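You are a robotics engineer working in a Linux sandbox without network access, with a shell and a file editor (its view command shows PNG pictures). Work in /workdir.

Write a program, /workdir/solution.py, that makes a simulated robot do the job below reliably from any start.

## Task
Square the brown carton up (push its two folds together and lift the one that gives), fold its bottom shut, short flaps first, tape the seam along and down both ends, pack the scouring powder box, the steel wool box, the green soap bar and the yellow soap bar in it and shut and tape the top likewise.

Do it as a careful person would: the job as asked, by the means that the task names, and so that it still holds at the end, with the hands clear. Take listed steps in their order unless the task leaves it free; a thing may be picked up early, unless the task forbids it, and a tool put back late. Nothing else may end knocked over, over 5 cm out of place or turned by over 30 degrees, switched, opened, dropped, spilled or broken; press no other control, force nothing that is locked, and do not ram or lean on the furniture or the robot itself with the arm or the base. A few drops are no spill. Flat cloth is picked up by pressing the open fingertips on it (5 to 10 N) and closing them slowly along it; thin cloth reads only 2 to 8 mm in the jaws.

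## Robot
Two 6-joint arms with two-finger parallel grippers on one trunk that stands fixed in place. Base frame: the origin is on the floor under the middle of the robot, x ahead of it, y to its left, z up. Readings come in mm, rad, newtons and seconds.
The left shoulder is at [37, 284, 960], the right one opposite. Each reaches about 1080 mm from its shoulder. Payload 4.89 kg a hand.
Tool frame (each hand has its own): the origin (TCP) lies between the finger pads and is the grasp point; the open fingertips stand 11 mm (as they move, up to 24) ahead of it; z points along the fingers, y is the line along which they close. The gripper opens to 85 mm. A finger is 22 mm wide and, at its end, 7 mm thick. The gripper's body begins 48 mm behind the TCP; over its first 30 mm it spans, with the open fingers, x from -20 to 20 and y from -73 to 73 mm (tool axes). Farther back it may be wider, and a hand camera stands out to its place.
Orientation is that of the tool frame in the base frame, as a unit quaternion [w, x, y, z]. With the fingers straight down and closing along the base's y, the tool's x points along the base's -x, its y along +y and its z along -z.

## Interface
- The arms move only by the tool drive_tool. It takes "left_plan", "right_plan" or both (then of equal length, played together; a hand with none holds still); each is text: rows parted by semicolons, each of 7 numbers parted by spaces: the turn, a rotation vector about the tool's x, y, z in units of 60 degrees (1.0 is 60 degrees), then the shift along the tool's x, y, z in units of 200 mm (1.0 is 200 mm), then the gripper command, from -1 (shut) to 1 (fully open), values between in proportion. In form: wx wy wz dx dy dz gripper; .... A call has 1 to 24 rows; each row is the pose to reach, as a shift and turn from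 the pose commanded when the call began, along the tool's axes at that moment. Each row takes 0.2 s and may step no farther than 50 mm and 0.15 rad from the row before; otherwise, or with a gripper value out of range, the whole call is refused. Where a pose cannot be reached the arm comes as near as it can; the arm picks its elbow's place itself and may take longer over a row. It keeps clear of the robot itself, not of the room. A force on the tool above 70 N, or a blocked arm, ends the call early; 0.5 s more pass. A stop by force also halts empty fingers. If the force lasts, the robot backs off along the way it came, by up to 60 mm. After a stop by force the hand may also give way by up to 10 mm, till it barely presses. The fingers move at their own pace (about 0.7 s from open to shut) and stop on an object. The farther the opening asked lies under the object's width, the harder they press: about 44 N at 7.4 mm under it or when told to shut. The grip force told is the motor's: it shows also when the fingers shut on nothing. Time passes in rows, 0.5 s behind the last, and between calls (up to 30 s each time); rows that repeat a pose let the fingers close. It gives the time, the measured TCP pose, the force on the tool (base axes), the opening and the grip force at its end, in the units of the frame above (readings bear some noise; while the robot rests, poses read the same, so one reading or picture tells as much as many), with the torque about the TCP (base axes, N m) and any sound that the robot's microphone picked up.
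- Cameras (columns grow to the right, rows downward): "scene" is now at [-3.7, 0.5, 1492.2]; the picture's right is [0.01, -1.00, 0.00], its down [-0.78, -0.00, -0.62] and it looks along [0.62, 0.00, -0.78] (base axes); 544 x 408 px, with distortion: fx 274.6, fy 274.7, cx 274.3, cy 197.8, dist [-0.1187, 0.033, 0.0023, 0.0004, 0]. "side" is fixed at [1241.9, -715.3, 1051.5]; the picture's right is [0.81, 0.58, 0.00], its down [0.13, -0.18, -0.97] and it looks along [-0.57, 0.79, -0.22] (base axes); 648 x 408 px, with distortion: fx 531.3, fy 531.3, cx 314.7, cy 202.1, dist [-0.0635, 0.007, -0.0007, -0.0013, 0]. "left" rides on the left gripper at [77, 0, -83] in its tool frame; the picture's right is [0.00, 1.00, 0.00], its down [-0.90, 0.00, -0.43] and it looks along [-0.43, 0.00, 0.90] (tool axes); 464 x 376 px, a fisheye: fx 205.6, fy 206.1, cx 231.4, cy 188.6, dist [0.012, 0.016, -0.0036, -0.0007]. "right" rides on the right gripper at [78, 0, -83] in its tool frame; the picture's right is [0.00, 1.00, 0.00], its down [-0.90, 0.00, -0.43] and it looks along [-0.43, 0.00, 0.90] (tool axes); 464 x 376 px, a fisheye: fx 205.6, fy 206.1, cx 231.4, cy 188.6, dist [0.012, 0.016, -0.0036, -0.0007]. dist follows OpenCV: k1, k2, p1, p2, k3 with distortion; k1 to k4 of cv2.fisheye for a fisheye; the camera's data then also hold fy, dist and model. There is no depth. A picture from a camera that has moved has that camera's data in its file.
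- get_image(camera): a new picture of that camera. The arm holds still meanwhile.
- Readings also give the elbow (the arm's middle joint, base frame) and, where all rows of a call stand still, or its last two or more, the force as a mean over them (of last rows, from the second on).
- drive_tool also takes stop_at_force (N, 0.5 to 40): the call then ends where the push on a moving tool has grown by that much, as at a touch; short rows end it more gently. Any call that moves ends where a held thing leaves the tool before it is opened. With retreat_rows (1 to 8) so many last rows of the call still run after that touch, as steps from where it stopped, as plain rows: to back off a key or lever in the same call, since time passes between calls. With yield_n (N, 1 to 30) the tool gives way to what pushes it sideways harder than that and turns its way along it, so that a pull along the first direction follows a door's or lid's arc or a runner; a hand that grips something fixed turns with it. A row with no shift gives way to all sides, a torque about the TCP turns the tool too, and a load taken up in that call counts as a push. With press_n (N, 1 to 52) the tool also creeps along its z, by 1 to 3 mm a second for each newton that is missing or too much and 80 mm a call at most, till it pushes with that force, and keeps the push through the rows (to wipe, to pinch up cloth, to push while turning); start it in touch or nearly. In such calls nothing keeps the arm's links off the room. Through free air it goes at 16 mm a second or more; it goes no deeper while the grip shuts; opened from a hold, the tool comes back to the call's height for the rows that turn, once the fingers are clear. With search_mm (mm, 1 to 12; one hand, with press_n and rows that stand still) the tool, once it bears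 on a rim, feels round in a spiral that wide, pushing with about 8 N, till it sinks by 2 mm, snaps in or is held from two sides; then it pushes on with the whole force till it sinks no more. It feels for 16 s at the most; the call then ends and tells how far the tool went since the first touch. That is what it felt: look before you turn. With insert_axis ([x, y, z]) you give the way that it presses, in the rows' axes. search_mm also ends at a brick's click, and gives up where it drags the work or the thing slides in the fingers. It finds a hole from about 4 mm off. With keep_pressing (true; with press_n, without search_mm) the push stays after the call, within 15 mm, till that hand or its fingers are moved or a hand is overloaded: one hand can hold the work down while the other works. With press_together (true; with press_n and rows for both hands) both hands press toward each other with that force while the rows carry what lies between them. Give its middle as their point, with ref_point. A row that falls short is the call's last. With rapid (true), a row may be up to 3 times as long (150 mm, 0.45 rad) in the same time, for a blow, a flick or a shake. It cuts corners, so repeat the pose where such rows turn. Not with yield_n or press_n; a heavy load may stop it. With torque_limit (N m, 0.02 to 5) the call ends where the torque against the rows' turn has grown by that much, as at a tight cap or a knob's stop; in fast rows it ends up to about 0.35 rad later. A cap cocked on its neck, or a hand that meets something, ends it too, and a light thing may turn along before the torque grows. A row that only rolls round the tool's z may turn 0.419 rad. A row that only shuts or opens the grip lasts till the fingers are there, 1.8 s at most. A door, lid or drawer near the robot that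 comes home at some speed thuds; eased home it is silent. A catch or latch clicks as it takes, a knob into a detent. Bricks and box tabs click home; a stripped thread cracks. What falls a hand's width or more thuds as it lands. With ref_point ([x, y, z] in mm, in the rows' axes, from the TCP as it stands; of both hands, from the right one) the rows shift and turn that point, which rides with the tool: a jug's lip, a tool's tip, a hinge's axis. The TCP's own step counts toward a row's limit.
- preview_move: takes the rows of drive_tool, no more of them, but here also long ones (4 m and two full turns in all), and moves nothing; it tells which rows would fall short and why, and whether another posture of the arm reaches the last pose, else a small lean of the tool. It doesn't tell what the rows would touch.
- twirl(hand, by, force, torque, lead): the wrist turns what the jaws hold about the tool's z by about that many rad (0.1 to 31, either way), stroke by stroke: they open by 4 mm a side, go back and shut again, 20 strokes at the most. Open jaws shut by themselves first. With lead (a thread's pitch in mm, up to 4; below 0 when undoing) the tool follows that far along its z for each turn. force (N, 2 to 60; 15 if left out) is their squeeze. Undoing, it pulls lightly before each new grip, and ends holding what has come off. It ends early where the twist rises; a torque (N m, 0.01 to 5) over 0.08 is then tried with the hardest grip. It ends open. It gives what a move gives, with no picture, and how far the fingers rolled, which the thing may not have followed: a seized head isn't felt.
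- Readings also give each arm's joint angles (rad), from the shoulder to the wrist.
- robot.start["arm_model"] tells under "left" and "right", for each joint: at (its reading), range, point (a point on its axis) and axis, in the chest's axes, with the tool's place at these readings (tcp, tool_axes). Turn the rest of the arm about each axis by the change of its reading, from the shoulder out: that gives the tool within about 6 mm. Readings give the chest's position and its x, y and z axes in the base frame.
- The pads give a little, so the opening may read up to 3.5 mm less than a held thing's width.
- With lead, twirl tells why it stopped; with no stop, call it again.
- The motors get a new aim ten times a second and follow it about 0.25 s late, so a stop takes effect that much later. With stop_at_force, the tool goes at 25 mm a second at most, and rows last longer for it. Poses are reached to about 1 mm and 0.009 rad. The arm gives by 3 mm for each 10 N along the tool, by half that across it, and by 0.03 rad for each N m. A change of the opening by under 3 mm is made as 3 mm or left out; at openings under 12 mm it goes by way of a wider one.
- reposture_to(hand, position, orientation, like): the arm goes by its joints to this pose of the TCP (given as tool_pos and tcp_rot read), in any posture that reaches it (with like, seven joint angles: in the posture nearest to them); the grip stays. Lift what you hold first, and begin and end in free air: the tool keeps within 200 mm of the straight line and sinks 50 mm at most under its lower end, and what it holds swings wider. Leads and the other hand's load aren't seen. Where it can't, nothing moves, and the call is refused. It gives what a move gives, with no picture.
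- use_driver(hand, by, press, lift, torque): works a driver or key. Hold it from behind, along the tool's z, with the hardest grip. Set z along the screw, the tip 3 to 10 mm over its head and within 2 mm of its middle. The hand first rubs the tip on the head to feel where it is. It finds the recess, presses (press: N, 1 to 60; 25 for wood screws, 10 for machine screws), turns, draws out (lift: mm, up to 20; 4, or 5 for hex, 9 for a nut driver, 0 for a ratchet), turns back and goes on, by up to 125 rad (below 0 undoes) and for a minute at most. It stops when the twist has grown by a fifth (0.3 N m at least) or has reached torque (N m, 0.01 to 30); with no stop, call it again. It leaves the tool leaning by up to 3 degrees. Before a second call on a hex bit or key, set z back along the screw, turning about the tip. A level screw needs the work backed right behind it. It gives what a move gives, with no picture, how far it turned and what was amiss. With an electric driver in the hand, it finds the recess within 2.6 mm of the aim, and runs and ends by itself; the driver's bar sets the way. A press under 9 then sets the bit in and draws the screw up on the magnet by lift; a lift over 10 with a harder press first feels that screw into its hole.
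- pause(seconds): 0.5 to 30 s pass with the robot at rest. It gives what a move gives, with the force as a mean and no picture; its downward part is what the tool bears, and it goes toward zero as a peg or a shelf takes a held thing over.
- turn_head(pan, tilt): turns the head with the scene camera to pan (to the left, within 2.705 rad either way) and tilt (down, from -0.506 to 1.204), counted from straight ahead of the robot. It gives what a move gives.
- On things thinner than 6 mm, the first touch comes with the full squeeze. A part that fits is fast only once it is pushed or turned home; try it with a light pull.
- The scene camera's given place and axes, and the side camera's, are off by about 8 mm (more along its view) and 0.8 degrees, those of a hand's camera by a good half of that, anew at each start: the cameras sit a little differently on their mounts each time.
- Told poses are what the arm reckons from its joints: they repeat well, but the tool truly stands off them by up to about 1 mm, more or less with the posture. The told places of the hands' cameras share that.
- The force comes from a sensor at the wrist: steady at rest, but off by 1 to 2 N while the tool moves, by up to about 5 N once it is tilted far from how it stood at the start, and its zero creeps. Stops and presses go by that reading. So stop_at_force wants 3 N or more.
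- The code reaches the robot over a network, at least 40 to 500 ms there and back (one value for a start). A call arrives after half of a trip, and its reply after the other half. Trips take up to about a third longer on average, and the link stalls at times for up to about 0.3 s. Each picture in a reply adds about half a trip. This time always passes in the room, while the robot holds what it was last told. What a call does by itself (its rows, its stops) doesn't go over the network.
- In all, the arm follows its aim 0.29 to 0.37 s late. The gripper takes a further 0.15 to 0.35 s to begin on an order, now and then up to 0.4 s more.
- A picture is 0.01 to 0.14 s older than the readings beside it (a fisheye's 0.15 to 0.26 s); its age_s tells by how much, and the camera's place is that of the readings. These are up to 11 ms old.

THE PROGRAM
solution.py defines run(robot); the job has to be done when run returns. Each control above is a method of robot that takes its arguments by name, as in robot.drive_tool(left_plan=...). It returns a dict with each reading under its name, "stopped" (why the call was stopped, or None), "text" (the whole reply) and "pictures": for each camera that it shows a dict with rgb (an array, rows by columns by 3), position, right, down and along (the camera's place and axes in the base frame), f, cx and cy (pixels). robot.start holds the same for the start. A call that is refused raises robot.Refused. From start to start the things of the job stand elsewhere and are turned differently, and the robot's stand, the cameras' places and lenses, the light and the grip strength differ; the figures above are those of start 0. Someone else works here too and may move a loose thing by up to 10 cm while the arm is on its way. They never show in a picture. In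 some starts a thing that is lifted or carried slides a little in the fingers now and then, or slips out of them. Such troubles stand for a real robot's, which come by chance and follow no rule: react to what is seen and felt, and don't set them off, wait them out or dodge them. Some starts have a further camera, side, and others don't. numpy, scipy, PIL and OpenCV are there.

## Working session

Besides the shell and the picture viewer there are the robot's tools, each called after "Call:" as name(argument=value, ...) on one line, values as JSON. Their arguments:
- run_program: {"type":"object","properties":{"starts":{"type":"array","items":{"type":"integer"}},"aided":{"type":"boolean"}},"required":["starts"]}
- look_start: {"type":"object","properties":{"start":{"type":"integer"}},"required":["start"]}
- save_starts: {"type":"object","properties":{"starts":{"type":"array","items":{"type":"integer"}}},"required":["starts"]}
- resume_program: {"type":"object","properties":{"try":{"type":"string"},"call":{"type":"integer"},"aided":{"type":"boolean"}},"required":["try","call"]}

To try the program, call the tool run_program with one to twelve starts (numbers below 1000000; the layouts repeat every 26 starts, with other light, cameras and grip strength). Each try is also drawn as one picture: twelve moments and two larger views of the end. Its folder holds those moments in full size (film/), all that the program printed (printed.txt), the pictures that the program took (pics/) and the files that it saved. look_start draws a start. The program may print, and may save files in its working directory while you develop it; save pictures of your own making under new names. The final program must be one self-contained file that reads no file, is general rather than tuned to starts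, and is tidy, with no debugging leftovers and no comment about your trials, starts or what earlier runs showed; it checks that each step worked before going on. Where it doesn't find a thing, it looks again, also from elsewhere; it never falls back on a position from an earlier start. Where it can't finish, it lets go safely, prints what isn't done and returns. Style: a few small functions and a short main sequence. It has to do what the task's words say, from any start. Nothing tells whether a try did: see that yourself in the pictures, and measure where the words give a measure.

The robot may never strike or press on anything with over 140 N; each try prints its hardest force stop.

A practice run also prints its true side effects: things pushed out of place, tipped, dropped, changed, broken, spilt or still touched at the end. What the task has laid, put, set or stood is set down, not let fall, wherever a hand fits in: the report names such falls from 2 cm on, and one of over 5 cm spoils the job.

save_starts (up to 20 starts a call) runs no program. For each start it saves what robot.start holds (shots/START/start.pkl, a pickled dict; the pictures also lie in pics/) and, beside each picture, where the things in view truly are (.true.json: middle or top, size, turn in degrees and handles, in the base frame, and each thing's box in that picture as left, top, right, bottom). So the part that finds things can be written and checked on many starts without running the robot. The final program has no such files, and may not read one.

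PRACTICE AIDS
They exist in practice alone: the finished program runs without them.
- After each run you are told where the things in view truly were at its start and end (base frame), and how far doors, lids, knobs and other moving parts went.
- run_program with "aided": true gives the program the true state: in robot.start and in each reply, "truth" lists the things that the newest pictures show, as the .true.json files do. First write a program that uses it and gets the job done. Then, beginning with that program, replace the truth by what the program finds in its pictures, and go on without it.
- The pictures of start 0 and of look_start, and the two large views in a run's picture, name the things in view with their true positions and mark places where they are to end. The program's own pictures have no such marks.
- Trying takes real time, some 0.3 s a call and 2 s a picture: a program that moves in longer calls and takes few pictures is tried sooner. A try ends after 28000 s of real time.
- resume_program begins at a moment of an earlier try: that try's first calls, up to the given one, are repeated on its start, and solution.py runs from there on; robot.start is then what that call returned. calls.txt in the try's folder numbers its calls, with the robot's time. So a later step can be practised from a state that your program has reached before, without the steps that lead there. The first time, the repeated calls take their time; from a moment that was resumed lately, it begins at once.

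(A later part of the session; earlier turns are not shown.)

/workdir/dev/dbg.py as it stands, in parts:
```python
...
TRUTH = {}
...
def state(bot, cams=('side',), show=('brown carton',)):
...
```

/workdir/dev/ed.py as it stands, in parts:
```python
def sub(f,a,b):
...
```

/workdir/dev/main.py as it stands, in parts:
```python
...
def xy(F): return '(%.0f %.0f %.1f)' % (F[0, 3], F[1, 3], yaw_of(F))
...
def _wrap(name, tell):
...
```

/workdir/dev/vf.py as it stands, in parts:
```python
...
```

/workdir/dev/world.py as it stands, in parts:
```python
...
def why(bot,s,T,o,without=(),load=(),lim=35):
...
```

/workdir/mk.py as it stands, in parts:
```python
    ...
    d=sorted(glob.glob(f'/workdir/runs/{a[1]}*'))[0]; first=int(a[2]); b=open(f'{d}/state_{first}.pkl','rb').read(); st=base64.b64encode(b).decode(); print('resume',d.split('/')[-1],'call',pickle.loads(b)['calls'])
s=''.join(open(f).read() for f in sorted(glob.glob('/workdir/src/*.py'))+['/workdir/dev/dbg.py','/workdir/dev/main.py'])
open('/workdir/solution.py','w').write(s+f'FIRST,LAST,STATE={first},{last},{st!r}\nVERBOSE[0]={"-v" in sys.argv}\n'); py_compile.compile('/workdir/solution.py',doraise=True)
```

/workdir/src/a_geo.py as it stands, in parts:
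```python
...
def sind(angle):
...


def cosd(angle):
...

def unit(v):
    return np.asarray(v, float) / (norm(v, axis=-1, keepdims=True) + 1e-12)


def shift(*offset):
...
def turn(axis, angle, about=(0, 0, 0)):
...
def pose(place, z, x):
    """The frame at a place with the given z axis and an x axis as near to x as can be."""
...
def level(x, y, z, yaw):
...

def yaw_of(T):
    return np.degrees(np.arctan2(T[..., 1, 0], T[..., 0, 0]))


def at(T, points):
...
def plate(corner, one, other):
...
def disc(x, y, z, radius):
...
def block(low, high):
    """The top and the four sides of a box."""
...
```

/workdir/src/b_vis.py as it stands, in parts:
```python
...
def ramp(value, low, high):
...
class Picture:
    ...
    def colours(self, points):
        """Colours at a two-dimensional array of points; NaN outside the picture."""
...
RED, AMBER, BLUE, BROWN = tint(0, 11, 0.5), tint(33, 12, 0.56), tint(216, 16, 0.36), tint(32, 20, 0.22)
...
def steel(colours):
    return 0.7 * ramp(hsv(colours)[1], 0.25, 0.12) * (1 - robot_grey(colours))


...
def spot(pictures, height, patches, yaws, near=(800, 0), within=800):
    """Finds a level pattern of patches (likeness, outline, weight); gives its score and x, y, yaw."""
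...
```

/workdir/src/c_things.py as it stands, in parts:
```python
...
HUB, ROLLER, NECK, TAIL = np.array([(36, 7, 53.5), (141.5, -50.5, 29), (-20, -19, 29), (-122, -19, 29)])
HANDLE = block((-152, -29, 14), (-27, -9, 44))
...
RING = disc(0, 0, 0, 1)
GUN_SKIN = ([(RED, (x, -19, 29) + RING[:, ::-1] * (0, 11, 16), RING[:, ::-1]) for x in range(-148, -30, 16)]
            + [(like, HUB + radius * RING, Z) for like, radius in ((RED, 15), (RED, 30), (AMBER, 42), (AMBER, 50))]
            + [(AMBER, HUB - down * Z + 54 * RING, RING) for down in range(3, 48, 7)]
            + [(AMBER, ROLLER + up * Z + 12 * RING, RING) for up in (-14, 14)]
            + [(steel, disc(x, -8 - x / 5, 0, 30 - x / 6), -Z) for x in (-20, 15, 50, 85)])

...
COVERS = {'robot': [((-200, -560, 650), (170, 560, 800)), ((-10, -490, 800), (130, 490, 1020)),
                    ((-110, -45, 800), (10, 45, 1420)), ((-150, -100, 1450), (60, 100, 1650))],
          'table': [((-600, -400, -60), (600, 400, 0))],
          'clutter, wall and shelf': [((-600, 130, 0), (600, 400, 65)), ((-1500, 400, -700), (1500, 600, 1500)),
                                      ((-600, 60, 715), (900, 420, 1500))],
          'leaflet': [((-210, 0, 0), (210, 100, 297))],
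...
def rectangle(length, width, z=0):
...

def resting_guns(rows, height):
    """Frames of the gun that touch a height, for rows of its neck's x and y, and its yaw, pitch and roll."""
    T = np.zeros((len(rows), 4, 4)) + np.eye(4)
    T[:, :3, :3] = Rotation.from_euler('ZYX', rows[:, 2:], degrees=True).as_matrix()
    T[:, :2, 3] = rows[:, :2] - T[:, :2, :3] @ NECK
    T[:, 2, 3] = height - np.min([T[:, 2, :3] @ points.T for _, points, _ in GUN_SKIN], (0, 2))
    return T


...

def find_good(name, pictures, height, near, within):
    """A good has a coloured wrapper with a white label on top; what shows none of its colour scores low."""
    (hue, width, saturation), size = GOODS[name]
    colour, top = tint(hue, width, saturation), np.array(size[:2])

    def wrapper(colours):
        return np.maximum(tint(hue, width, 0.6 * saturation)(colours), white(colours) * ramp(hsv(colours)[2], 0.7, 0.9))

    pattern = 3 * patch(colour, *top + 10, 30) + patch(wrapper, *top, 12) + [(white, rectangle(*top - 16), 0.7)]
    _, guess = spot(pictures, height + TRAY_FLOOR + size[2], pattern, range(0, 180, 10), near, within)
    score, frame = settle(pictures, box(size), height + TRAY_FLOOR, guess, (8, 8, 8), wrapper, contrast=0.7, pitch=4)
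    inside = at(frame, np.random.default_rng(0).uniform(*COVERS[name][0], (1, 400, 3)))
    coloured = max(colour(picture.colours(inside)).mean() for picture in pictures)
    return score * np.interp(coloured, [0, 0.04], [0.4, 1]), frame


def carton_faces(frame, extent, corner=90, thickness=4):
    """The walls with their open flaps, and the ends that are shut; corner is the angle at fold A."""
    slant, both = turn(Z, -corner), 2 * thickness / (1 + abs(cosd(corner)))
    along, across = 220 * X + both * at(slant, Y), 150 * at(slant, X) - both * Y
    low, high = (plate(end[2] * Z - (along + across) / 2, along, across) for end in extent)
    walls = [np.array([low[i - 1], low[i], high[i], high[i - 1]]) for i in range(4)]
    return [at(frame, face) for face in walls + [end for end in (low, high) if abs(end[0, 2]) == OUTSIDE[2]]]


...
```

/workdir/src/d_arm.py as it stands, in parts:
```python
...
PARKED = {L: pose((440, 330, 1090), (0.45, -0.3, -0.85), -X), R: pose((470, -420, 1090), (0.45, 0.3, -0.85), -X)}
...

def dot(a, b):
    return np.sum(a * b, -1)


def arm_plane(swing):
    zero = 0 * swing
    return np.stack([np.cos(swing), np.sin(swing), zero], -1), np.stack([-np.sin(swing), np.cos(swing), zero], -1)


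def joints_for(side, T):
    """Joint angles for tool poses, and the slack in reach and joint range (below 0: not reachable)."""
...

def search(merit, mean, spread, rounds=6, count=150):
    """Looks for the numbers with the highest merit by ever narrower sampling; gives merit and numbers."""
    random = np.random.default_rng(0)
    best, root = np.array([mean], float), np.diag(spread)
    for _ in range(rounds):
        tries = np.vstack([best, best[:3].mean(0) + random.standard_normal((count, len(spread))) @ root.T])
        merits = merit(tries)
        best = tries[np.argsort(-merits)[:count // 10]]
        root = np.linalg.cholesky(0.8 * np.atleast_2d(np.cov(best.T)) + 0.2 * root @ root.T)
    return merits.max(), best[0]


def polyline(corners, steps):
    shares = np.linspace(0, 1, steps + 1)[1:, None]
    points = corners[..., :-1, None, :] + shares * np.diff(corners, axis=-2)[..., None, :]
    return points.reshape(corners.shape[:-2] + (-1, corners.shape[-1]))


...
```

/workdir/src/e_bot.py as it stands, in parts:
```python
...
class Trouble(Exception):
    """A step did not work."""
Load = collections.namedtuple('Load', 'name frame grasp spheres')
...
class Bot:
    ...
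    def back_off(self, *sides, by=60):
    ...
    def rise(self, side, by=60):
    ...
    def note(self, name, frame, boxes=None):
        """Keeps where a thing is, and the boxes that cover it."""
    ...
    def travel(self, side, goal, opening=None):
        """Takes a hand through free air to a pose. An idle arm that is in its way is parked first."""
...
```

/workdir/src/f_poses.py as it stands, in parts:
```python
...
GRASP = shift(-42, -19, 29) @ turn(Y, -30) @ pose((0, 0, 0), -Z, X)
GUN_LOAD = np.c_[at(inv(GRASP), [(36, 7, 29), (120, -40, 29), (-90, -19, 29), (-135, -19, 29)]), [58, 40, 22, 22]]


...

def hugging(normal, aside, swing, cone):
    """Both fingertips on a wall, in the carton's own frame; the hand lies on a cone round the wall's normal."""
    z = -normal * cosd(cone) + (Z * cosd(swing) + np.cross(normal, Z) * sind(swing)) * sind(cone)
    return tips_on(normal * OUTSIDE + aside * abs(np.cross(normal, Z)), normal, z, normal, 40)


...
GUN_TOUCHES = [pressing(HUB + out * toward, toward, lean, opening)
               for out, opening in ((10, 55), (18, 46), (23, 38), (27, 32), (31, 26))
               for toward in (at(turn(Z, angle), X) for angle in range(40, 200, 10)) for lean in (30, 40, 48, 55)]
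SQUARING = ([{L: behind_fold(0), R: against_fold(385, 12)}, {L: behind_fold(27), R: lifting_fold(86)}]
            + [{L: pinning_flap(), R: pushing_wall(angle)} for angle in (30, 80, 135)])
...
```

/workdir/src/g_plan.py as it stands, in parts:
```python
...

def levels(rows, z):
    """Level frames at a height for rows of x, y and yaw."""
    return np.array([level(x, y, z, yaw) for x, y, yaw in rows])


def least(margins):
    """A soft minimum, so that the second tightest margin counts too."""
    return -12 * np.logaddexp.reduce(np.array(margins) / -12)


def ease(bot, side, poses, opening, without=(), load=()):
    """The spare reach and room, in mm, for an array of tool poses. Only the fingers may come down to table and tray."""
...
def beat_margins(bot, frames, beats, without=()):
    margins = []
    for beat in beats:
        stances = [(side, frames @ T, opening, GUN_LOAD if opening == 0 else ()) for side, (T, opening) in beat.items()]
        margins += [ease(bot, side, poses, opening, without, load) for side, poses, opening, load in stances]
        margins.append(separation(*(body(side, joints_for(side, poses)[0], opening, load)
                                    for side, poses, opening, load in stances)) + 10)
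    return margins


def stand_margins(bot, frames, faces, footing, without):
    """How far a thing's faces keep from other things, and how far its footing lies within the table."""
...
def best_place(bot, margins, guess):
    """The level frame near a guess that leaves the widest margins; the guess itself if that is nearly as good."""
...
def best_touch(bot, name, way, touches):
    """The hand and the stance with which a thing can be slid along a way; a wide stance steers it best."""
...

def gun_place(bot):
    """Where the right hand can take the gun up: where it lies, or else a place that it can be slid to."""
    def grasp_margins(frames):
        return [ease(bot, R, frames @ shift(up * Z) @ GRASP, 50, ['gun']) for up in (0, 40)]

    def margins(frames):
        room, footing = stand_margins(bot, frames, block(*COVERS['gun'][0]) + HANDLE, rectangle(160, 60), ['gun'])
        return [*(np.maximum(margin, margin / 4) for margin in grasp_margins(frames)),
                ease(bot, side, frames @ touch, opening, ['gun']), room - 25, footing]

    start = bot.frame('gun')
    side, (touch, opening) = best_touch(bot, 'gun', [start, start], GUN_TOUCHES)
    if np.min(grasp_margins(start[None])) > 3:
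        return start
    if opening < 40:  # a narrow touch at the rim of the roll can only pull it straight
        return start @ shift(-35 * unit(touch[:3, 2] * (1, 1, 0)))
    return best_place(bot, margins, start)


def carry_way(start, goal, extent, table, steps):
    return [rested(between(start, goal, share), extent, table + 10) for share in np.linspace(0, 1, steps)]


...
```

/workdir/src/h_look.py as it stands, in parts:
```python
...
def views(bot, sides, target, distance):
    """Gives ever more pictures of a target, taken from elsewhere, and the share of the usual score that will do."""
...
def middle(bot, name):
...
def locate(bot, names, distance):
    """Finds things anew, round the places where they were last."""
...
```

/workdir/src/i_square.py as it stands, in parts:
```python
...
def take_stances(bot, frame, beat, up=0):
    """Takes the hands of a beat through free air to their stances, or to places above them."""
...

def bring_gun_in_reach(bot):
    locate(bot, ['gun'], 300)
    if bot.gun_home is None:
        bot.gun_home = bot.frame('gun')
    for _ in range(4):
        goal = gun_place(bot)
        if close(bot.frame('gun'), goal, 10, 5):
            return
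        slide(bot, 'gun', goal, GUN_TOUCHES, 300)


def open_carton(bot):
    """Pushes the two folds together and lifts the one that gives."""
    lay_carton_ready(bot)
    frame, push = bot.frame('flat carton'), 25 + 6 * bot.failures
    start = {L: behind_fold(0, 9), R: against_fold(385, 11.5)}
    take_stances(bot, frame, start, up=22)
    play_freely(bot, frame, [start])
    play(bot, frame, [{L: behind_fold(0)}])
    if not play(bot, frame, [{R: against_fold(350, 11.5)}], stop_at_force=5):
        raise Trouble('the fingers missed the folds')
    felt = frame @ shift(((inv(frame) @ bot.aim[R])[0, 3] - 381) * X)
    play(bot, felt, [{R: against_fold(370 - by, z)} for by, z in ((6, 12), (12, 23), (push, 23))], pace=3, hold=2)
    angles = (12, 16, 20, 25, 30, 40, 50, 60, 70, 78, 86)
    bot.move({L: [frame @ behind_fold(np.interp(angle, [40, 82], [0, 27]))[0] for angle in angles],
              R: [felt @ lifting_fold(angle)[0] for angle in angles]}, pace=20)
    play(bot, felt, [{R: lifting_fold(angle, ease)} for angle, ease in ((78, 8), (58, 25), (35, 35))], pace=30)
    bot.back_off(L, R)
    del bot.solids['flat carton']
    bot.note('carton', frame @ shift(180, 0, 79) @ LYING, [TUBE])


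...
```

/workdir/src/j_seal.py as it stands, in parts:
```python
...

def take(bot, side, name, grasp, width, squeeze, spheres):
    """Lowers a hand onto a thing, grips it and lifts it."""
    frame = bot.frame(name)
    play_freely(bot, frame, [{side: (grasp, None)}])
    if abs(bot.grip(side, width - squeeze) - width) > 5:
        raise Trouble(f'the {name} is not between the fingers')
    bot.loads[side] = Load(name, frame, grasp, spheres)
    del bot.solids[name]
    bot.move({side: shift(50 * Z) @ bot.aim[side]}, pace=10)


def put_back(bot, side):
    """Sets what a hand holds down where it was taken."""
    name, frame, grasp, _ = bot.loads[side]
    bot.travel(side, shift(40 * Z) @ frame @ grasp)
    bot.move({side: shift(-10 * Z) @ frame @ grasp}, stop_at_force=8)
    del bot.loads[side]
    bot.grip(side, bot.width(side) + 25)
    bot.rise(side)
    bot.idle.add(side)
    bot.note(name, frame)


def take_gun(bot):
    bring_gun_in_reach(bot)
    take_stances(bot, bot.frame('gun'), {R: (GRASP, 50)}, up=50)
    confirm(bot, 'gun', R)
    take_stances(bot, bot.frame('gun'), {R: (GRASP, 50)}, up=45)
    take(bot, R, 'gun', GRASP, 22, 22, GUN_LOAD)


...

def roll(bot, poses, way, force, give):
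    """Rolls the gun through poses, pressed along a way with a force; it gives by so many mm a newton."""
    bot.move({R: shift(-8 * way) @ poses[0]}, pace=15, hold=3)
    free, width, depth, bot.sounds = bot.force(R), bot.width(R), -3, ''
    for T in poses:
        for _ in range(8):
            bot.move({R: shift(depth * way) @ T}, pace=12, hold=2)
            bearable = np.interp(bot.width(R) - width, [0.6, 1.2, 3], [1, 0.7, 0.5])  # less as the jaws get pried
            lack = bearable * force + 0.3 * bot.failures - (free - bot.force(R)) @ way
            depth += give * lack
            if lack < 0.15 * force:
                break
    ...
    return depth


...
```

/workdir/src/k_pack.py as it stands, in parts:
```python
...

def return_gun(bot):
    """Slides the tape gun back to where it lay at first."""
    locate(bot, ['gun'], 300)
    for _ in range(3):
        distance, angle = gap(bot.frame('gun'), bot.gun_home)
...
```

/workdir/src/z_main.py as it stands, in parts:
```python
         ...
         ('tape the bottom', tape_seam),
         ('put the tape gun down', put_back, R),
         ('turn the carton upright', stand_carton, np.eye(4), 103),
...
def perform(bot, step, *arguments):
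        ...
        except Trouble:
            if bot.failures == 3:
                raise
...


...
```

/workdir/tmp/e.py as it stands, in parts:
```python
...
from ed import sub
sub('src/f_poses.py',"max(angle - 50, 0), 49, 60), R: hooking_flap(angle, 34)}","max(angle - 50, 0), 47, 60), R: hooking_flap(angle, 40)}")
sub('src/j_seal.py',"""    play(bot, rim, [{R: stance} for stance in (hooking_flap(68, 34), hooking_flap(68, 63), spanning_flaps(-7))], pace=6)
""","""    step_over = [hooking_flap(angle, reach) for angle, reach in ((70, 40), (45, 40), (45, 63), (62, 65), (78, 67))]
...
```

View /workdir/tmp/a.png

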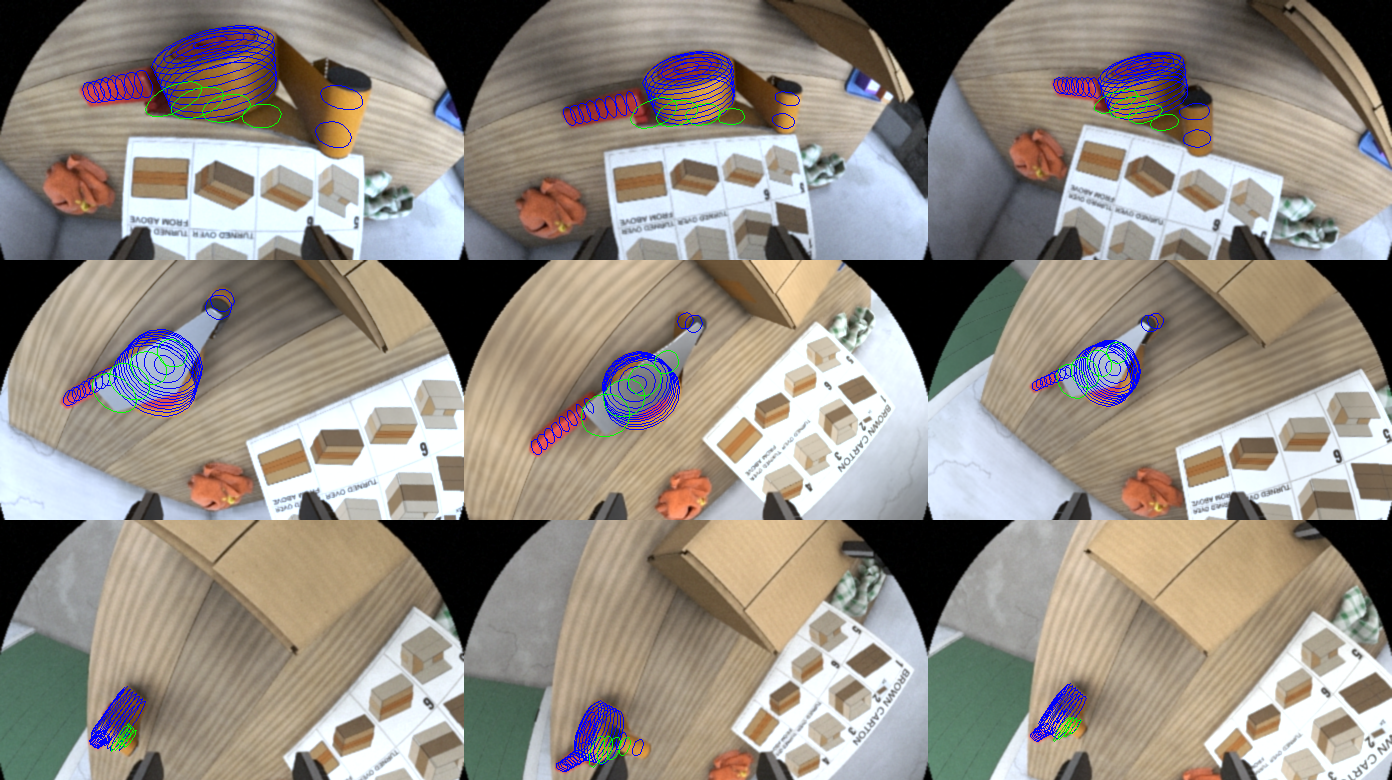

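```bash
cd /workdir && python3 - <<'E'
exec(open('dev/ed.py').read())
s=open('src/c_things.py').read()
a=s.index('def resting_guns'); b=s.index('def find_good(')
s=s[:a]+'''def grounded(attitude):
    """The frame of the gun, raised or lowered till it rests on z = 0."""
    return shift(-min(at(attitude, points)[:, 2].min() for _, points, _ in GUN_SKIN) * Z) @ attitude


def find_fallen_gun(pictures, height, near, within):
    """Finds the gun on whichever of its four sides it rests, by where the colours of its skin show."""
    def merit(rest, rows):
        T, total = np.swapaxes(levels(rows, height) @ rest, 1, 2)[..., :3], 0
        for picture, (like, points, normals) in itertools.product(pictures, GUN_SKIN):
            points, normals = points @ T[:, :3] + T[:, 3:], np.atleast_2d(normals) @ T[:, :3]
            facing = np.maximum(dot(normals, unit(picture.eye - points)), 0)
            total += np.mean(facing * (like(picture.colours(points)) - 0.4), 1) / len(pictures)
        return total

    pattern, found = [(RED, plate((-130, -17, 0), 120 * X, 34 * Y), 1), (AMBER, disc(60, 0, 0, 60), 1)], []
    _, (x, y, yaw) = spot(pictures, height + 40, pattern, range(0, 360, 15), near, within)
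    for (pitch, roll), turned in itertools.product(((0, 0), (-1, 180), (-21.5, -90), (-6, 90)), range(0, 360, 90)):
        rest = grounded(turn(Y, pitch) @ turn(X, roll) @ shift(-NECK))
        score, row = search(functools.partial(merit, rest), (x, y, yaw + turned), (35, 35, 25), 10)
        found.append((score, levels([row], height)[0] @ rest))
    return max(found, key=first)


'''+s[b:]
s=s.replace('''            + [(steel, disc''','''            + [(AMBER, (36, 7, 4) + 46 * RING[1:8], -Z)]
            + [(steel, disc''')
open('src/c_things.py','w').write(s)
sub('src/b_vis.py',"return 0.7 * ramp(hsv","return 0.8 * ramp(hsv")
def cut(f,a,b):
    s=open(f).read(); i=s.index(a); j=s.index(b,i+1); open(f,'w').write(s[:i]+s[j:]); return s[i:j]
lv=cut('src/g_plan.py','def levels(','def least('); dt=cut('src/d_arm.py','def dot(','def arm_plane('); se=cut('src/d_arm.py','def search(','def polyline(')
sub('src/a_geo.py','def yaw_of(',lv+'def yaw_of('); sub('src/a_geo.py','def unit(',dt+'def unit(')
open('src/a_geo.py','a').write(se)

sub('src/f_poses.py','''GUN_LOAD = np.c_[at(inv(GRASP), [(36, 7, 29), (120, -40, 29), (-90, -19, 29), (-135, -19, 29)]), [58, 40, 22, 22]]
''','''

def gun_load(grasp):
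    """The spheres that cover the gun, in the frame of the tool that holds it."""
    return np.c_[at(inv(grasp), [(36, 7, 29), (120, -40, 29), (-90, -19, 29), (-135, -19, 29)]), [58, 40, 22, 22]]
''')
sub('src/f_poses.py','''def hugging(''','''def holding_tail(pivot, twist):
    """A grasp of the end of the gun's handle, swung by an angle out of line with it."""
    return turn(Y, pivot, TAIL) @ pose(TAIL - 7 * X, X, twist * Z)


def raising_tail(frame, grasp):
    """The way of a hand that raises the handle's end till the gun, pivoting in the fingers, hangs from it."""
    return [shift(265 * (1 - cosd(a)) * frame[:3, 0] + 265 * sind(a) * Z) @ frame @ grasp for a in (12, 30, 50, 66, 76)]


def hugging(''')
sub('src/f_poses.py','''SQUARING = ''','''ROLL_GRASPS = np.array([level(36, 7, 27, round_by) @ shift(-42 * X) @ turn(Z, lean) @ pose((0, 0, 0), X, twist * Y)
                        for round_by in range(0, 360, 15) for lean in (-30, 0, 30) for twist in (1, -1)])
SQUARING = ''')
sub('src/g_plan.py','''        stances = [(side, frames @ T, opening, GUN_LOAD if opening == 0 else ()) for side, (T, opening) in beat.items()]
''','''        stances = [(side, frames @ T, width, () if width else gun_load(GRASP)) for side, (T, width) in beat.items()]
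''')
cut('src/g_plan.py','def gun_place(','def carry_way(')
sub('src/g_plan.py','def carry_way(','''def grasp_margins(bot, frames):
    return [ease(bot, R, frames @ shift(up * Z) @ GRASP, 50, ['gun']) for up in (0, 40)]


def gun_margins(bot, side, poses, frames):
    """How well the gun lies in frames: free, within the right hand's grasp, and with room for a hand's poses at it."""
    room, footing = stand_margins(bot, frames, block(*COVERS['gun'][0]) + HANDLE, rectangle(160, 60), ['gun'])
    return [*(np.maximum(margin, margin / 4) for margin in grasp_margins(bot, frames)),
            *(ease(bot, side, frames @ T, 55, ['gun']) for T in poses), room - 25, footing]


def gun_place(bot):
    """Where the right hand can take the gun up: where it lies, or else a place that it can be slid to."""
    start = bot.frame('gun')
    side, (touch, opening) = best_touch(bot, 'gun', [start, start], GUN_TOUCHES)
    if np.min(grasp_margins(bot, start[None])) > 3:
        return start
    if opening < 40:  # a narrow touch at the rim of the roll can only pull it straight
        return start @ shift(-35 * unit(touch[:3, 2] * (1, 1, 0)))
    return best_place(bot, functools.partial(gun_margins, bot, side, [touch]), start)


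def laying_place(bot, poses):
    """Where the right hand can lay a fallen gun down by going through poses."""
    margins = functools.partial(gun_margins, bot, R, poses)
    places = np.array([best_place(bot, margins, bot.gun_home @ turn(Z, yaw)) for yaw in range(0, 360, 90)])
    return places[least(margins(places)).argmax()]


def carry_way(''')
g=cut('src/i_square.py','def bring_gun_in_reach(','def open_carton(')
t=cut('src/j_seal.py','def take(','def roll(')
s=open('src/k_pack.py').read(); i=s.index('def return_gun('); rg=s[i:]; open('src/k_pack.py','w').write(s[:i])
i=t.index('def take_gun(')
open('src/j_gun.py','w').write('''# ---------------------------------------------------------------- taking things up, and handling the tape gun


'''+t[:i].replace('"""Sets what a hand holds down where it was taken."""','"""Sets what a hand holds down in its frame."""').replace('''    bot.rise(side)
    bot.idle.add(side)
''','''    bot.back_off(side)
''')+'''def take_fallen_gun(bot, grasps, width):
    """Takes the gun up by the best of the grasps, and gives that."""
    frame = bot.frame('gun')
    margins = least([ease(bot, R, shift(up * Z) @ frame @ grasps, width + 30, ['gun']) for up in (0, 50)])
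    grasp = grasps[np.argmax(np.minimum(margins, 15) - 20 * (frame @ grasps)[:, 2, 2])]
    take_stances(bot, frame, {R: (grasp, width + 30)}, up=50)
    take(bot, R, 'gun', grasp, width, width, gun_load(grasp))
    return grasp


def turn_gun_over(bot):
    """Lets a gun that lies plate up hang from the end of its handle, and lays it down the other way round."""
    fallen = bot.frame('gun')
    grasps = np.array([holding_tail(-pivot, twist) for pivot in range(35, 140, 15) for twist in (1, -1)])
    twist = -take_fallen_gun(bot, grasps, 22)[1, 1]
    grasp = holding_tail(52, twist)
    place = laying_place(bot, [grasp, *raising_tail(np.eye(4), grasp)[2::2]])
    bot.move({R: raising_tail(fallen, holding_tail(-52, twist))}, pace=15)
    bot.loads[R] = Load('gun', place, grasp, gun_load(holding_tail(0, twist)))
    bot.travel(R, raising_tail(place, grasp)[-1])
    bot.move({R: raising_tail(place, grasp)[::-1]}, pace=15)
    bot.loads[R] = Load('gun', place, grasp, gun_load(grasp))
    put_back(bot, R)


def tip_gun(bot):
    """Takes a gun that stands on edge by its roll, and leans it over till it settles on its plate."""
    fallen = bot.frame('gun')
    leaned = grounded(turn(X, -58 * fallen[2, 1]) @ inv(level(*fallen[:3, 3], yaw_of(fallen))) @ fallen)
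    grasp = take_fallen_gun(bot, ROLL_GRASPS, 51)
    bot.loads[R] = bot.loads[R]._replace(frame=laying_place(bot, [leaned @ grasp]) @ leaned)
    put_back(bot, R)


def locate_gun(bot):
    """Finds the gun anew. After a mishap it is looked for farther off and on any side, and laid on its plate."""
    if bot.failures:
        for within in (500, 150):
            *_, (pictures, _) = views(bot, [R], middle(bot, 'gun'), 300)
            score, frame = find_fallen_gun(pictures, bot.table, middle(bot, 'gun'), within)
            if score < 0.4:
                raise Trouble('the gun is not to be seen')
            bot.note('gun', frame)
        if frame[2, 2] < 0.5:
            (tip_gun if frame[2, 2] > -0.5 else turn_gun_over)(bot)
    locate(bot, ['gun'], 300)


'''+g.replace("locate(bot, ['gun'], 300)\n    if","locate_gun(bot)\n    if")+t[i:].replace('GUN_LOAD','gun_load(GRASP)')+'''def put_gun_down(bot):
    if R in bot.loads:
        put_back(bot, R)
    locate_gun(bot)


'''+rg.replace("    locate(bot, ['gun'], 300)\n    for","    locate_gun(bot)\n    for"))
s=open('src/z_main.py').read().replace("put_back, R)","put_gun_down)").replace("range(4)","range(5)").replace("failures == 3","failures == 4"); open('src/z_main.py','w').write(s)
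sub('src/i_square.py','25 + 6 * bot.failures','25 + 5 * bot.failures')
open('dev/main.py','a').write('''_wrap('find_fallen_gun', lambda r, *a: '%.2f %s %s %s' % (r[0], at(r[1], (0, 0, 29)).round(), Rotation.from_matrix(r[1][:3, :3]).as_euler('ZYX', degrees=True).round(), [TRUTH.get('red tape gun', {}).get(k) for k in ('centre', 'yaw', 'tilt')]))
_wrap('laying_place', lambda r, bot, poses: '%s %s' % (xy(r), np.ravel(gun_margins(bot, R, poses, r[None])).round()))
''')
E
./mk.py; python3 dev/vf.py 064_start71:153,155,157 064_start68:368,370,372 055_start47:164,166,168
cat > dev/sim.py <<'E'
exec(open('/workdir/dev/data.py').read())
np.set_printoptions(precision=0,suppress=True)
def dry(bot):
    def move(paths,openings=(),**k):
        bot.opening.update(openings)
        for s,p in paths.items():
            for T in np.reshape(p,(-1,4,4)): bot.aim[s]=T
            if k: print('     mv',[ '%.0f'%joints_for(s,T)[1] for T in np.reshape(p,(-1,4,4))],T[:3,3],why(bot,s,T,50,['gun'],lim=15))
    bot.move=move; bot.grip=lambda s,o:bot.w
    return bot
def fallen(bot,c,yaw,pitch,roll):
    T=turn(Z,yaw)@grounded(turn(Y,pitch)@turn(X,roll)); p=at(T,(0,0,29)); return bot.note('gun',shift(c[0]-p[0],c[1]-p[1],bot.table)@T)
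_lp=laying_place
def laying_place(bot,poses):
    r=_lp(bot,poses); print('   lay',xy(r),np.ravel(gun_margins(bot, R, poses, r[None]))); return r
E
cat > tmp/t6.py <<'E'
exec(open('/workdir/dev/sim.py').read())
for run,k,c,e in (('064_start71',8,(978,-361),(107,-21.5,-90)),('064_start68',18,(1029,-343),(120,-1,180)),('064_start73',8,(1090,-210),(155,-21.5,-90))):
    bot=dry(state(run,k)); fallen(bot,c,*e); bot.aim[R]=PARKED[R]; bot.w=22 if e[2]==180 else 51; print(run)
    try: (turn_gun_over if e[2]==180 else tip_gun)(bot)
    except Trouble as t: print('  TROUBLE',t)
E
python3 tmp/t6.py
```

```text
064_start71:153,155,157 2.41 6s [1087.6 -298.8  763.1] [ 977.4 -358.   779.8] [107.9 -21.5 -90. ] [1005.2 -444.3  764.5] ([977.0, -358.0, 782.0], [[1004.0, -447.0, 764.0]])
064_start68:368,370,372 1.54 6s [1046.5 -206.4  772.9] [1026.5 -341.4  767.6] [120.1  -1.  180. ] [1055.1 -428.8  766. ] None
055_start47:164,166,168 1.49 6s [896.8 -47.9 776.9] [1089.8 -210.6  793.6] [154.6 -21.5 -90. ] [1171.7 -249.5  778.3] None
064_start71
     mv ['25'] [ 959. -294.  811.] sl25
     mv ['19'] [ 959. -294.  861.] sl19
   lay ( 853 -475  -46) [ 62.  92.  33.  99. 130.]
     mv ['90'] [ 895. -532.  785.] sl90
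064_start68
     mv ['-28'] [1072. -455.  771.] sl-28
     mv ['-29'] [1072. -455.  821.] sl-29
   lay ( 932 -365   27) [62. 92. 64. 99. 67. 73. 72.]
     mv ['-197', '-189', '-169', '-145', '-127'] [ 975. -288. 1032.] sl-127
     mv ['67', '92', '102', '113', '120'] [ 833. -437.  832.] sl120
     mv ['121'] [ 828. -439.  767.] sl121
064_start73
     mv ['-5'] [1028. -179.  815.] sl-5
     mv ['-10'] [1028. -179.  865.] sl-10
   lay ( 951 -190  -73) [ 4.  8. 31. 18. 24.]
     mv ['134'] [ 962. -259.  789.] sl134
```

```bash
cd /workdir && wc -l src/*.py && cat src/a_geo.py src/b_vis.py
```

```text
  123 src/a_geo.py
  198 src/b_vis.py
  182 src/c_things.py
  134 src/d_arm.py
  161 src/e_bot.py
  133 src/f_poses.py
  185 src/g_plan.py
  118 src/h_look.py
  141 src/i_square.py
  123 src/j_gun.py
  119 src/j_seal.py
   77 src/k_pack.py
   64 src/z_main.py
 1758 total
"""Erects a flat carton, tapes its bottom, packs four goods in it and tapes its top.

Lengths are in mm and angles in degrees, except for joint angles. Poses are 4 x 4 matrices.
"""
import collections
import contextlib
import functools
import itertools

import cv2
import numpy as np
from numpy.linalg import inv, norm
from scipy.ndimage import gaussian_filter1d
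from scipy.spatial.transform import Rotation

# ---------------------------------------------------------------- geometry

X, Y, Z = np.eye(3)


def first(pair):
    return pair[0]


def sind(angle):
    return np.sin(np.radians(angle))


def cosd(angle):
    return np.cos(np.radians(angle))


def dot(a, b):
    return np.sum(a * b, -1)


def unit(v):
    return np.asarray(v, float) / (norm(v, axis=-1, keepdims=True) + 1e-12)


def shift(*offset):
    T = np.eye(4)
    T[:3, 3] = np.ravel(offset)
    return T


def turn(axis, angle, about=(0, 0, 0)):
    T = np.eye(4)
    T[:3, :3] = cv2.Rodrigues(unit(axis) * np.radians(angle))[0]
    T[:3, 3] = about - T[:3, :3] @ about
    return T


def pose(place, z, x):
    """The frame at a place with the given z axis and an x axis as near to x as can be."""
    z, y = unit(z), unit(np.cross(z, x))
    T = shift(place)
    T[:3, :3] = np.transpose([np.cross(y, z), y, z])
    return T


def level(x, y, z, yaw):
    return shift(x, y, z) @ turn(Z, yaw)


def levels(rows, z):
    """Level frames at a height for rows of x, y and yaw."""
    return np.array([level(x, y, z, yaw) for x, y, yaw in rows])


def yaw_of(T):
    return np.degrees(np.arctan2(T[..., 1, 0], T[..., 0, 0]))


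def at(T, points):
    return np.asarray(points, float) @ T[:3, :3].T + T[:3, 3]


def rotvec(T):
    return Rotation.from_matrix(T[:3, :3]).as_rotvec()


def gap(A, B):
    """Distance and angle between two poses."""
    return norm(A[:3, 3] - B[:3, 3]), np.degrees(norm(rotvec(inv(A) @ B)))


def close(A, B, distance, angle):
    return max(np.divide(gap(A, B), (distance, angle))) < 1


def between(A, B, share):
    T = shift(A[:3, 3] + share * (B[:3, 3] - A[:3, 3]))
    T[:3, :3] = A[:3, :3] @ cv2.Rodrigues(share * rotvec(inv(A) @ B))[0]
    return T


def plate(corner, one, other):
    return np.asarray(corner, float) + np.array([[0, 0], [1, 0], [1, 1], [0, 1]]) @ np.array([one, other])


def disc(x, y, z, radius):
    return np.array([(x + radius * cosd(a), y + radius * sind(a), z) for a in range(0, 360, 20)])


def block(low, high):
    """The top and the four sides of a box."""
    a, b, c = np.diag(np.subtract(high, low))
    return [plate(high, -a, -b), plate(low, a, c), plate(low, b, c), plate(high, -a, -c), plate(high, -b, -c)]


def search(merit, mean, spread, rounds=6, count=150):
    """Looks for the numbers with the highest merit by ever narrower sampling; gives merit and numbers."""
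    random = np.random.default_rng(0)
    best, root = np.array([mean], float), np.diag(spread)
    for _ in range(rounds):
        tries = np.vstack([best, best[:3].mean(0) + random.standard_normal((count, len(spread))) @ root.T])
        merits = merit(tries)
        best = tries[np.argsort(-merits)[:count // 10]]
        root = np.linalg.cholesky(0.8 * np.atleast_2d(np.cov(best.T)) + 0.2 * root @ root.T)
    return merits.max(), best[0]


# ---------------------------------------------------------------- pictures


def ramp(value, low, high):
    return np.clip((value - low) / (high - low), 0, 1)


def white_balanced(rgb):
    """A picture without its colour cast, which shows in its lightest and in its darkest parts."""
    pixels = rgb[abs(rgb.max(-1) - 0.5) < 0.47]
    lightest = pixels[pixels.min(1) >= np.percentile(pixels.min(1), 97)]
    darkest = pixels[pixels.max(1) <= np.percentile(pixels.max(1), 10)]
    cast = np.sqrt(lightest.mean(0) * darkest.mean(0))
    return np.minimum(rgb * cast.max() / cast, 1)


class Picture:
    """A camera picture that can be read at points of the room."""

    def __init__(self, data, correction=(0, 0, 0)):
        self.data = data
        self.axes = np.array([data['right'], data['down'], data['along']])
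        self.eye = data['position'] + correction @ self.axes
        self.rgb = white_balanced(cv2.GaussianBlur(np.asarray(data['rgb'], np.float32), (0, 0), 0.6) / 255)

    def project(self, points):
        ray = (points - self.eye) @ self.axes.T
        k, across = self.data['dist'], norm(ray[..., :2], axis=-1) + 1e-9
        off = np.arctan2(across, ray[..., 2])
        if self.data['model'] == 'fisheye':
            scale = off * np.polyval([*k[::-1], 1], off ** 2) / across
            x, y = ray[..., 0] * scale, ray[..., 1] * scale
            seen = off < 1.09
        else:
            a, b = (ray[..., i] / np.maximum(ray[..., 2], 1) for i in (0, 1))
            r2 = a * a + b * b
            scale = np.polyval([k[4], k[1], k[0], 1], r2)
            x = a * scale + 2 * k[2] * a * b + k[3] * (r2 + 2 * a * a)
            y = b * scale + 2 * k[3] * a * b + k[2] * (r2 + 2 * b * b)
            seen = off < 1.05
        pixel = np.stack([self.data['cx'] + self.data['f'] * x, self.data['cy'] + self.data['fy'] * y], -1)
        return np.where(seen[..., None], pixel, -9).astype(np.float32)

    def colours(self, points):
        """Colours at a two-dimensional array of points; NaN outside the picture."""
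        return cv2.remap(self.rgb, self.project(points), None, cv2.INTER_LINEAR, borderValue=(np.nan,) * 3)


def hsv(colours):
    return np.moveaxis(cv2.cvtColor(np.nan_to_num(colours), cv2.COLOR_RGB2HSV), -1, 0)


def tint(hue, width, saturation):
    """A measure from 0 to 1 of how well colours have a hue and at least a saturation."""
    def likeness(colours):
        h, s, v = hsv(colours)
        off = abs((h - hue + 180) % 360 - 180) - 10 * ramp(v, 0.88, 0.98)  # overexposure shifts hues
        return ramp(off / width, 1.4, 0.6) * ramp(s - saturation, -0.08, 0.08) * ramp(v, 0.06, 0.14)
    return likeness


RED, AMBER, BLUE, BROWN = tint(0, 11, 0.5), tint(33, 12, 0.56), tint(216, 16, 0.36), tint(32, 20, 0.22)


def dark(colours):
    return ramp(hsv(colours)[2], 0.55, 0.3)


def robot_grey(colours):
    _, s, v = hsv(colours)
    return ramp(v, 0.3, 0.2) * ramp(s * v, 0.09, 0.05)


def card(colours):
    """Brown that is lighter and fuller than most of the brown in view, which is the table's."""
    _, s, v = hsv(colours)
    brown = BROWN(colours)
    common = brown >= min(0.5, brown.max())
    return brown * ramp(s / (np.median(s[common]) + 0.01) + v / (np.median(v[common]) + 0.01), 1.9, 2.4)


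def white(colours):
    _, s, v = hsv(colours)
    return ramp(s, 0.3, 0.18) * ramp(v, 0.4, 0.6)


def steel(colours):
    return 0.8 * ramp(hsv(colours)[1], 0.25, 0.12) * (1 - robot_grey(colours))


CELL = 4
GROUND = np.stack(np.meshgrid(np.arange(100, 1900, CELL), np.arange(-1100, 1000, CELL), 0, indexing='ij'), -1)[:, :, 0]


def spot(pictures, height, patches, yaws, near=(800, 0), within=800):
    """Finds a level pattern of patches (likeness, outline, weight); gives its score and x, y, yaw."""
    reach = int(max(norm(outline[:, :2], axis=1).max() for _, outline, _ in patches) / CELL) + 2
    i, j = np.nonzero(norm(GROUND[..., :2] - near[:2], axis=-1) < within + reach * CELL)
    ground = GROUND[i.min():i.max(), j.min():j.max()]
    allowed = norm(ground[..., :2] - near[:2], axis=-1) < within
    views = [picture.colours(ground + height * Z) for picture in pictures]
    weights = [1 - robot_grey(view) for view in views]
    maps = {like: np.float32(sum(like(v) * w for v, w in zip(views, weights)) / np.maximum(sum(weights), 0.5))
            for like, _, _ in patches}
    best = (-np.inf, None)
    for yaw in yaws:
        kernels = {like: 0 for like in maps}
        for like, outline, weight in patches:
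            corners = np.int32((at(turn(Z, yaw), outline)[:, 1::-1] / CELL + reach) * 16)
            mask = cv2.fillPoly(np.zeros((2 * reach + 1,) * 2, np.float32), [corners], 1, shift=4)
            kernels[like] += mask * weight / mask.sum()
        score = sum(cv2.filter2D(maps[like], -1, kernels[like], borderType=cv2.BORDER_CONSTANT) for like in maps)
        score *= allowed
        if score.max() > best[0]:
            best = (score.max(), np.array([*ground.reshape(-1, 3)[score.argmax(), :2], yaw], float))
    return best


def point_counts(faces, pitch):
    return np.concatenate([1 + norm(face - np.roll(face, -1, 0), axis=1) // pitch for face in faces]).astype(int)


def edge_points(faces, counts):
    """Points along the faces' edges, the edges' directions and the middles of their faces."""
    starts, ends = np.vstack(faces), np.vstack([np.roll(face, -1, 0) for face in faces])
    middles = np.vstack([face * 0 + face.mean(0) for face in faces])
    edge = np.repeat(np.arange(len(starts)), counts)
    share = np.concatenate([(np.arange(n) + 0.5) / n for n in counts])[:, None]
    return starts[edge] + share * (ends - starts)[edge], (ends - starts)[edge], middles[edge]


def hidden(points, eye, faces):
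    """Which points lie behind one of the faces."""
    result = np.zeros(len(points), bool)
    for face in faces:
        normal = unit(np.cross(face[1] - face[0], face[2] - face[1]))
        behind = (points - face[0]) @ normal * np.sign((eye - face[0]) @ normal) < -1
        sides = (points - eye) @ unit(np.cross(face - eye, np.roll(face, -1, 0) - eye)).T
        result |= behind & ((sides > 0.3).all(1) | (sides < -0.3).all(1))
    return result


OFFSETS = np.arange(-90, 91) * 0.0025


def edge_profiles(picture, points, normals, like, contrast):
    """For each edge point, how much each offset along its outward normal looks like that edge."""
    reach = norm(points - picture.eye, axis=1)[:, None, None] * OFFSETS[:, None]
    colours = picture.colours(points[:, None] + normals[:, None] * reach)
    inner, outer = np.roll(colours, 3, 1), np.roll(colours, -3, 1)
    change = np.log((inner + 0.05) / (outer + 0.05))
    light = change.mean(-1, keepdims=True)
    step = np.tanh(3 * abs(light[..., 0]) + 6 * norm(change - light, axis=-1))
    profiles = np.nan_to_num(like(inner) * (contrast * step + (1 - contrast) * (1 - like(outer))))
    profiles[:, :4] = profiles[:, -4:] = 0
    return profiles


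def fit(pictures, shape, guess, spread, like, contrast=0.0, pitch=8):
    """Adjusts the numbers of shape(*numbers), a list of faces, till its edges lie on the pictures' edges.

    Gives the mean edge score and the numbers.
    """
    numbers, spread = np.array(guess, float), np.array(spread, float)
    draws = np.random.default_rng(0).standard_normal((8, 600, len(numbers)))
    counts = point_counts(shape(*numbers), pitch)
    for scale in (1, 0.4, 0.12):
        faces = shape(*numbers)
        points, ways, middles = edge_points(faces, counts)
        slopes = np.stack([edge_points(shape(*numbers + 0.01 * d), counts)[0] - points for d in np.diag(spread)], -1)
        profiles, gains = [], []
        for picture in pictures:
            ray = points - picture.eye
            normals = unit(np.cross(ray, ways))
            normals *= np.sign(np.sum(normals * (points - middles), 1, keepdims=True))
            seen = ~hidden(points + 2.5 * unit(middles - points), picture.eye, faces)
            seen &= np.isfinite(picture.colours(points[None])[0, :, 0])
            if seen.any():
                profiles.append(edge_profiles(picture, points[seen], normals[seen], like, contrast))
                gains.append(np.einsum('mi,mik->mk', normals / norm(ray, axis=1, keepdims=True), slopes)[seen])
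        if not profiles:
            return 0.0, numbers
        profiles, gains = np.vstack(profiles), np.vstack(gains) * 100 / 0.0025
        mean, root = np.zeros(len(numbers)), scale * np.eye(len(numbers))
        for draw in draws:
            tries = mean + draw @ root.T
            blurred = gaussian_filter1d(profiles, 0.7 + 0.2 * np.median(norm(gains @ root, axis=1)), axis=1)
            index = np.clip(np.rint(tries @ gains.T).astype(int) + 90, 0, 180)
            score = blurred[np.arange(len(gains)), index].mean(1)
            score -= 0.002 * np.sum(((numbers - guess) / spread + tries) ** 2, 1)
            best = tries[np.argsort(-score)[:40]]
            mean = best.mean(0)
            root = np.linalg.cholesky(np.atleast_2d(np.cov(best.T)) + 0.08 * root @ root.T)
        numbers += mean * spread
    index = np.clip(np.rint(gains @ mean).astype(int) + 90, 2, 178)
    return np.max([profiles[np.arange(len(gains)), index + d] for d in (-2, 0, 2)], 0).mean(), numbers
```

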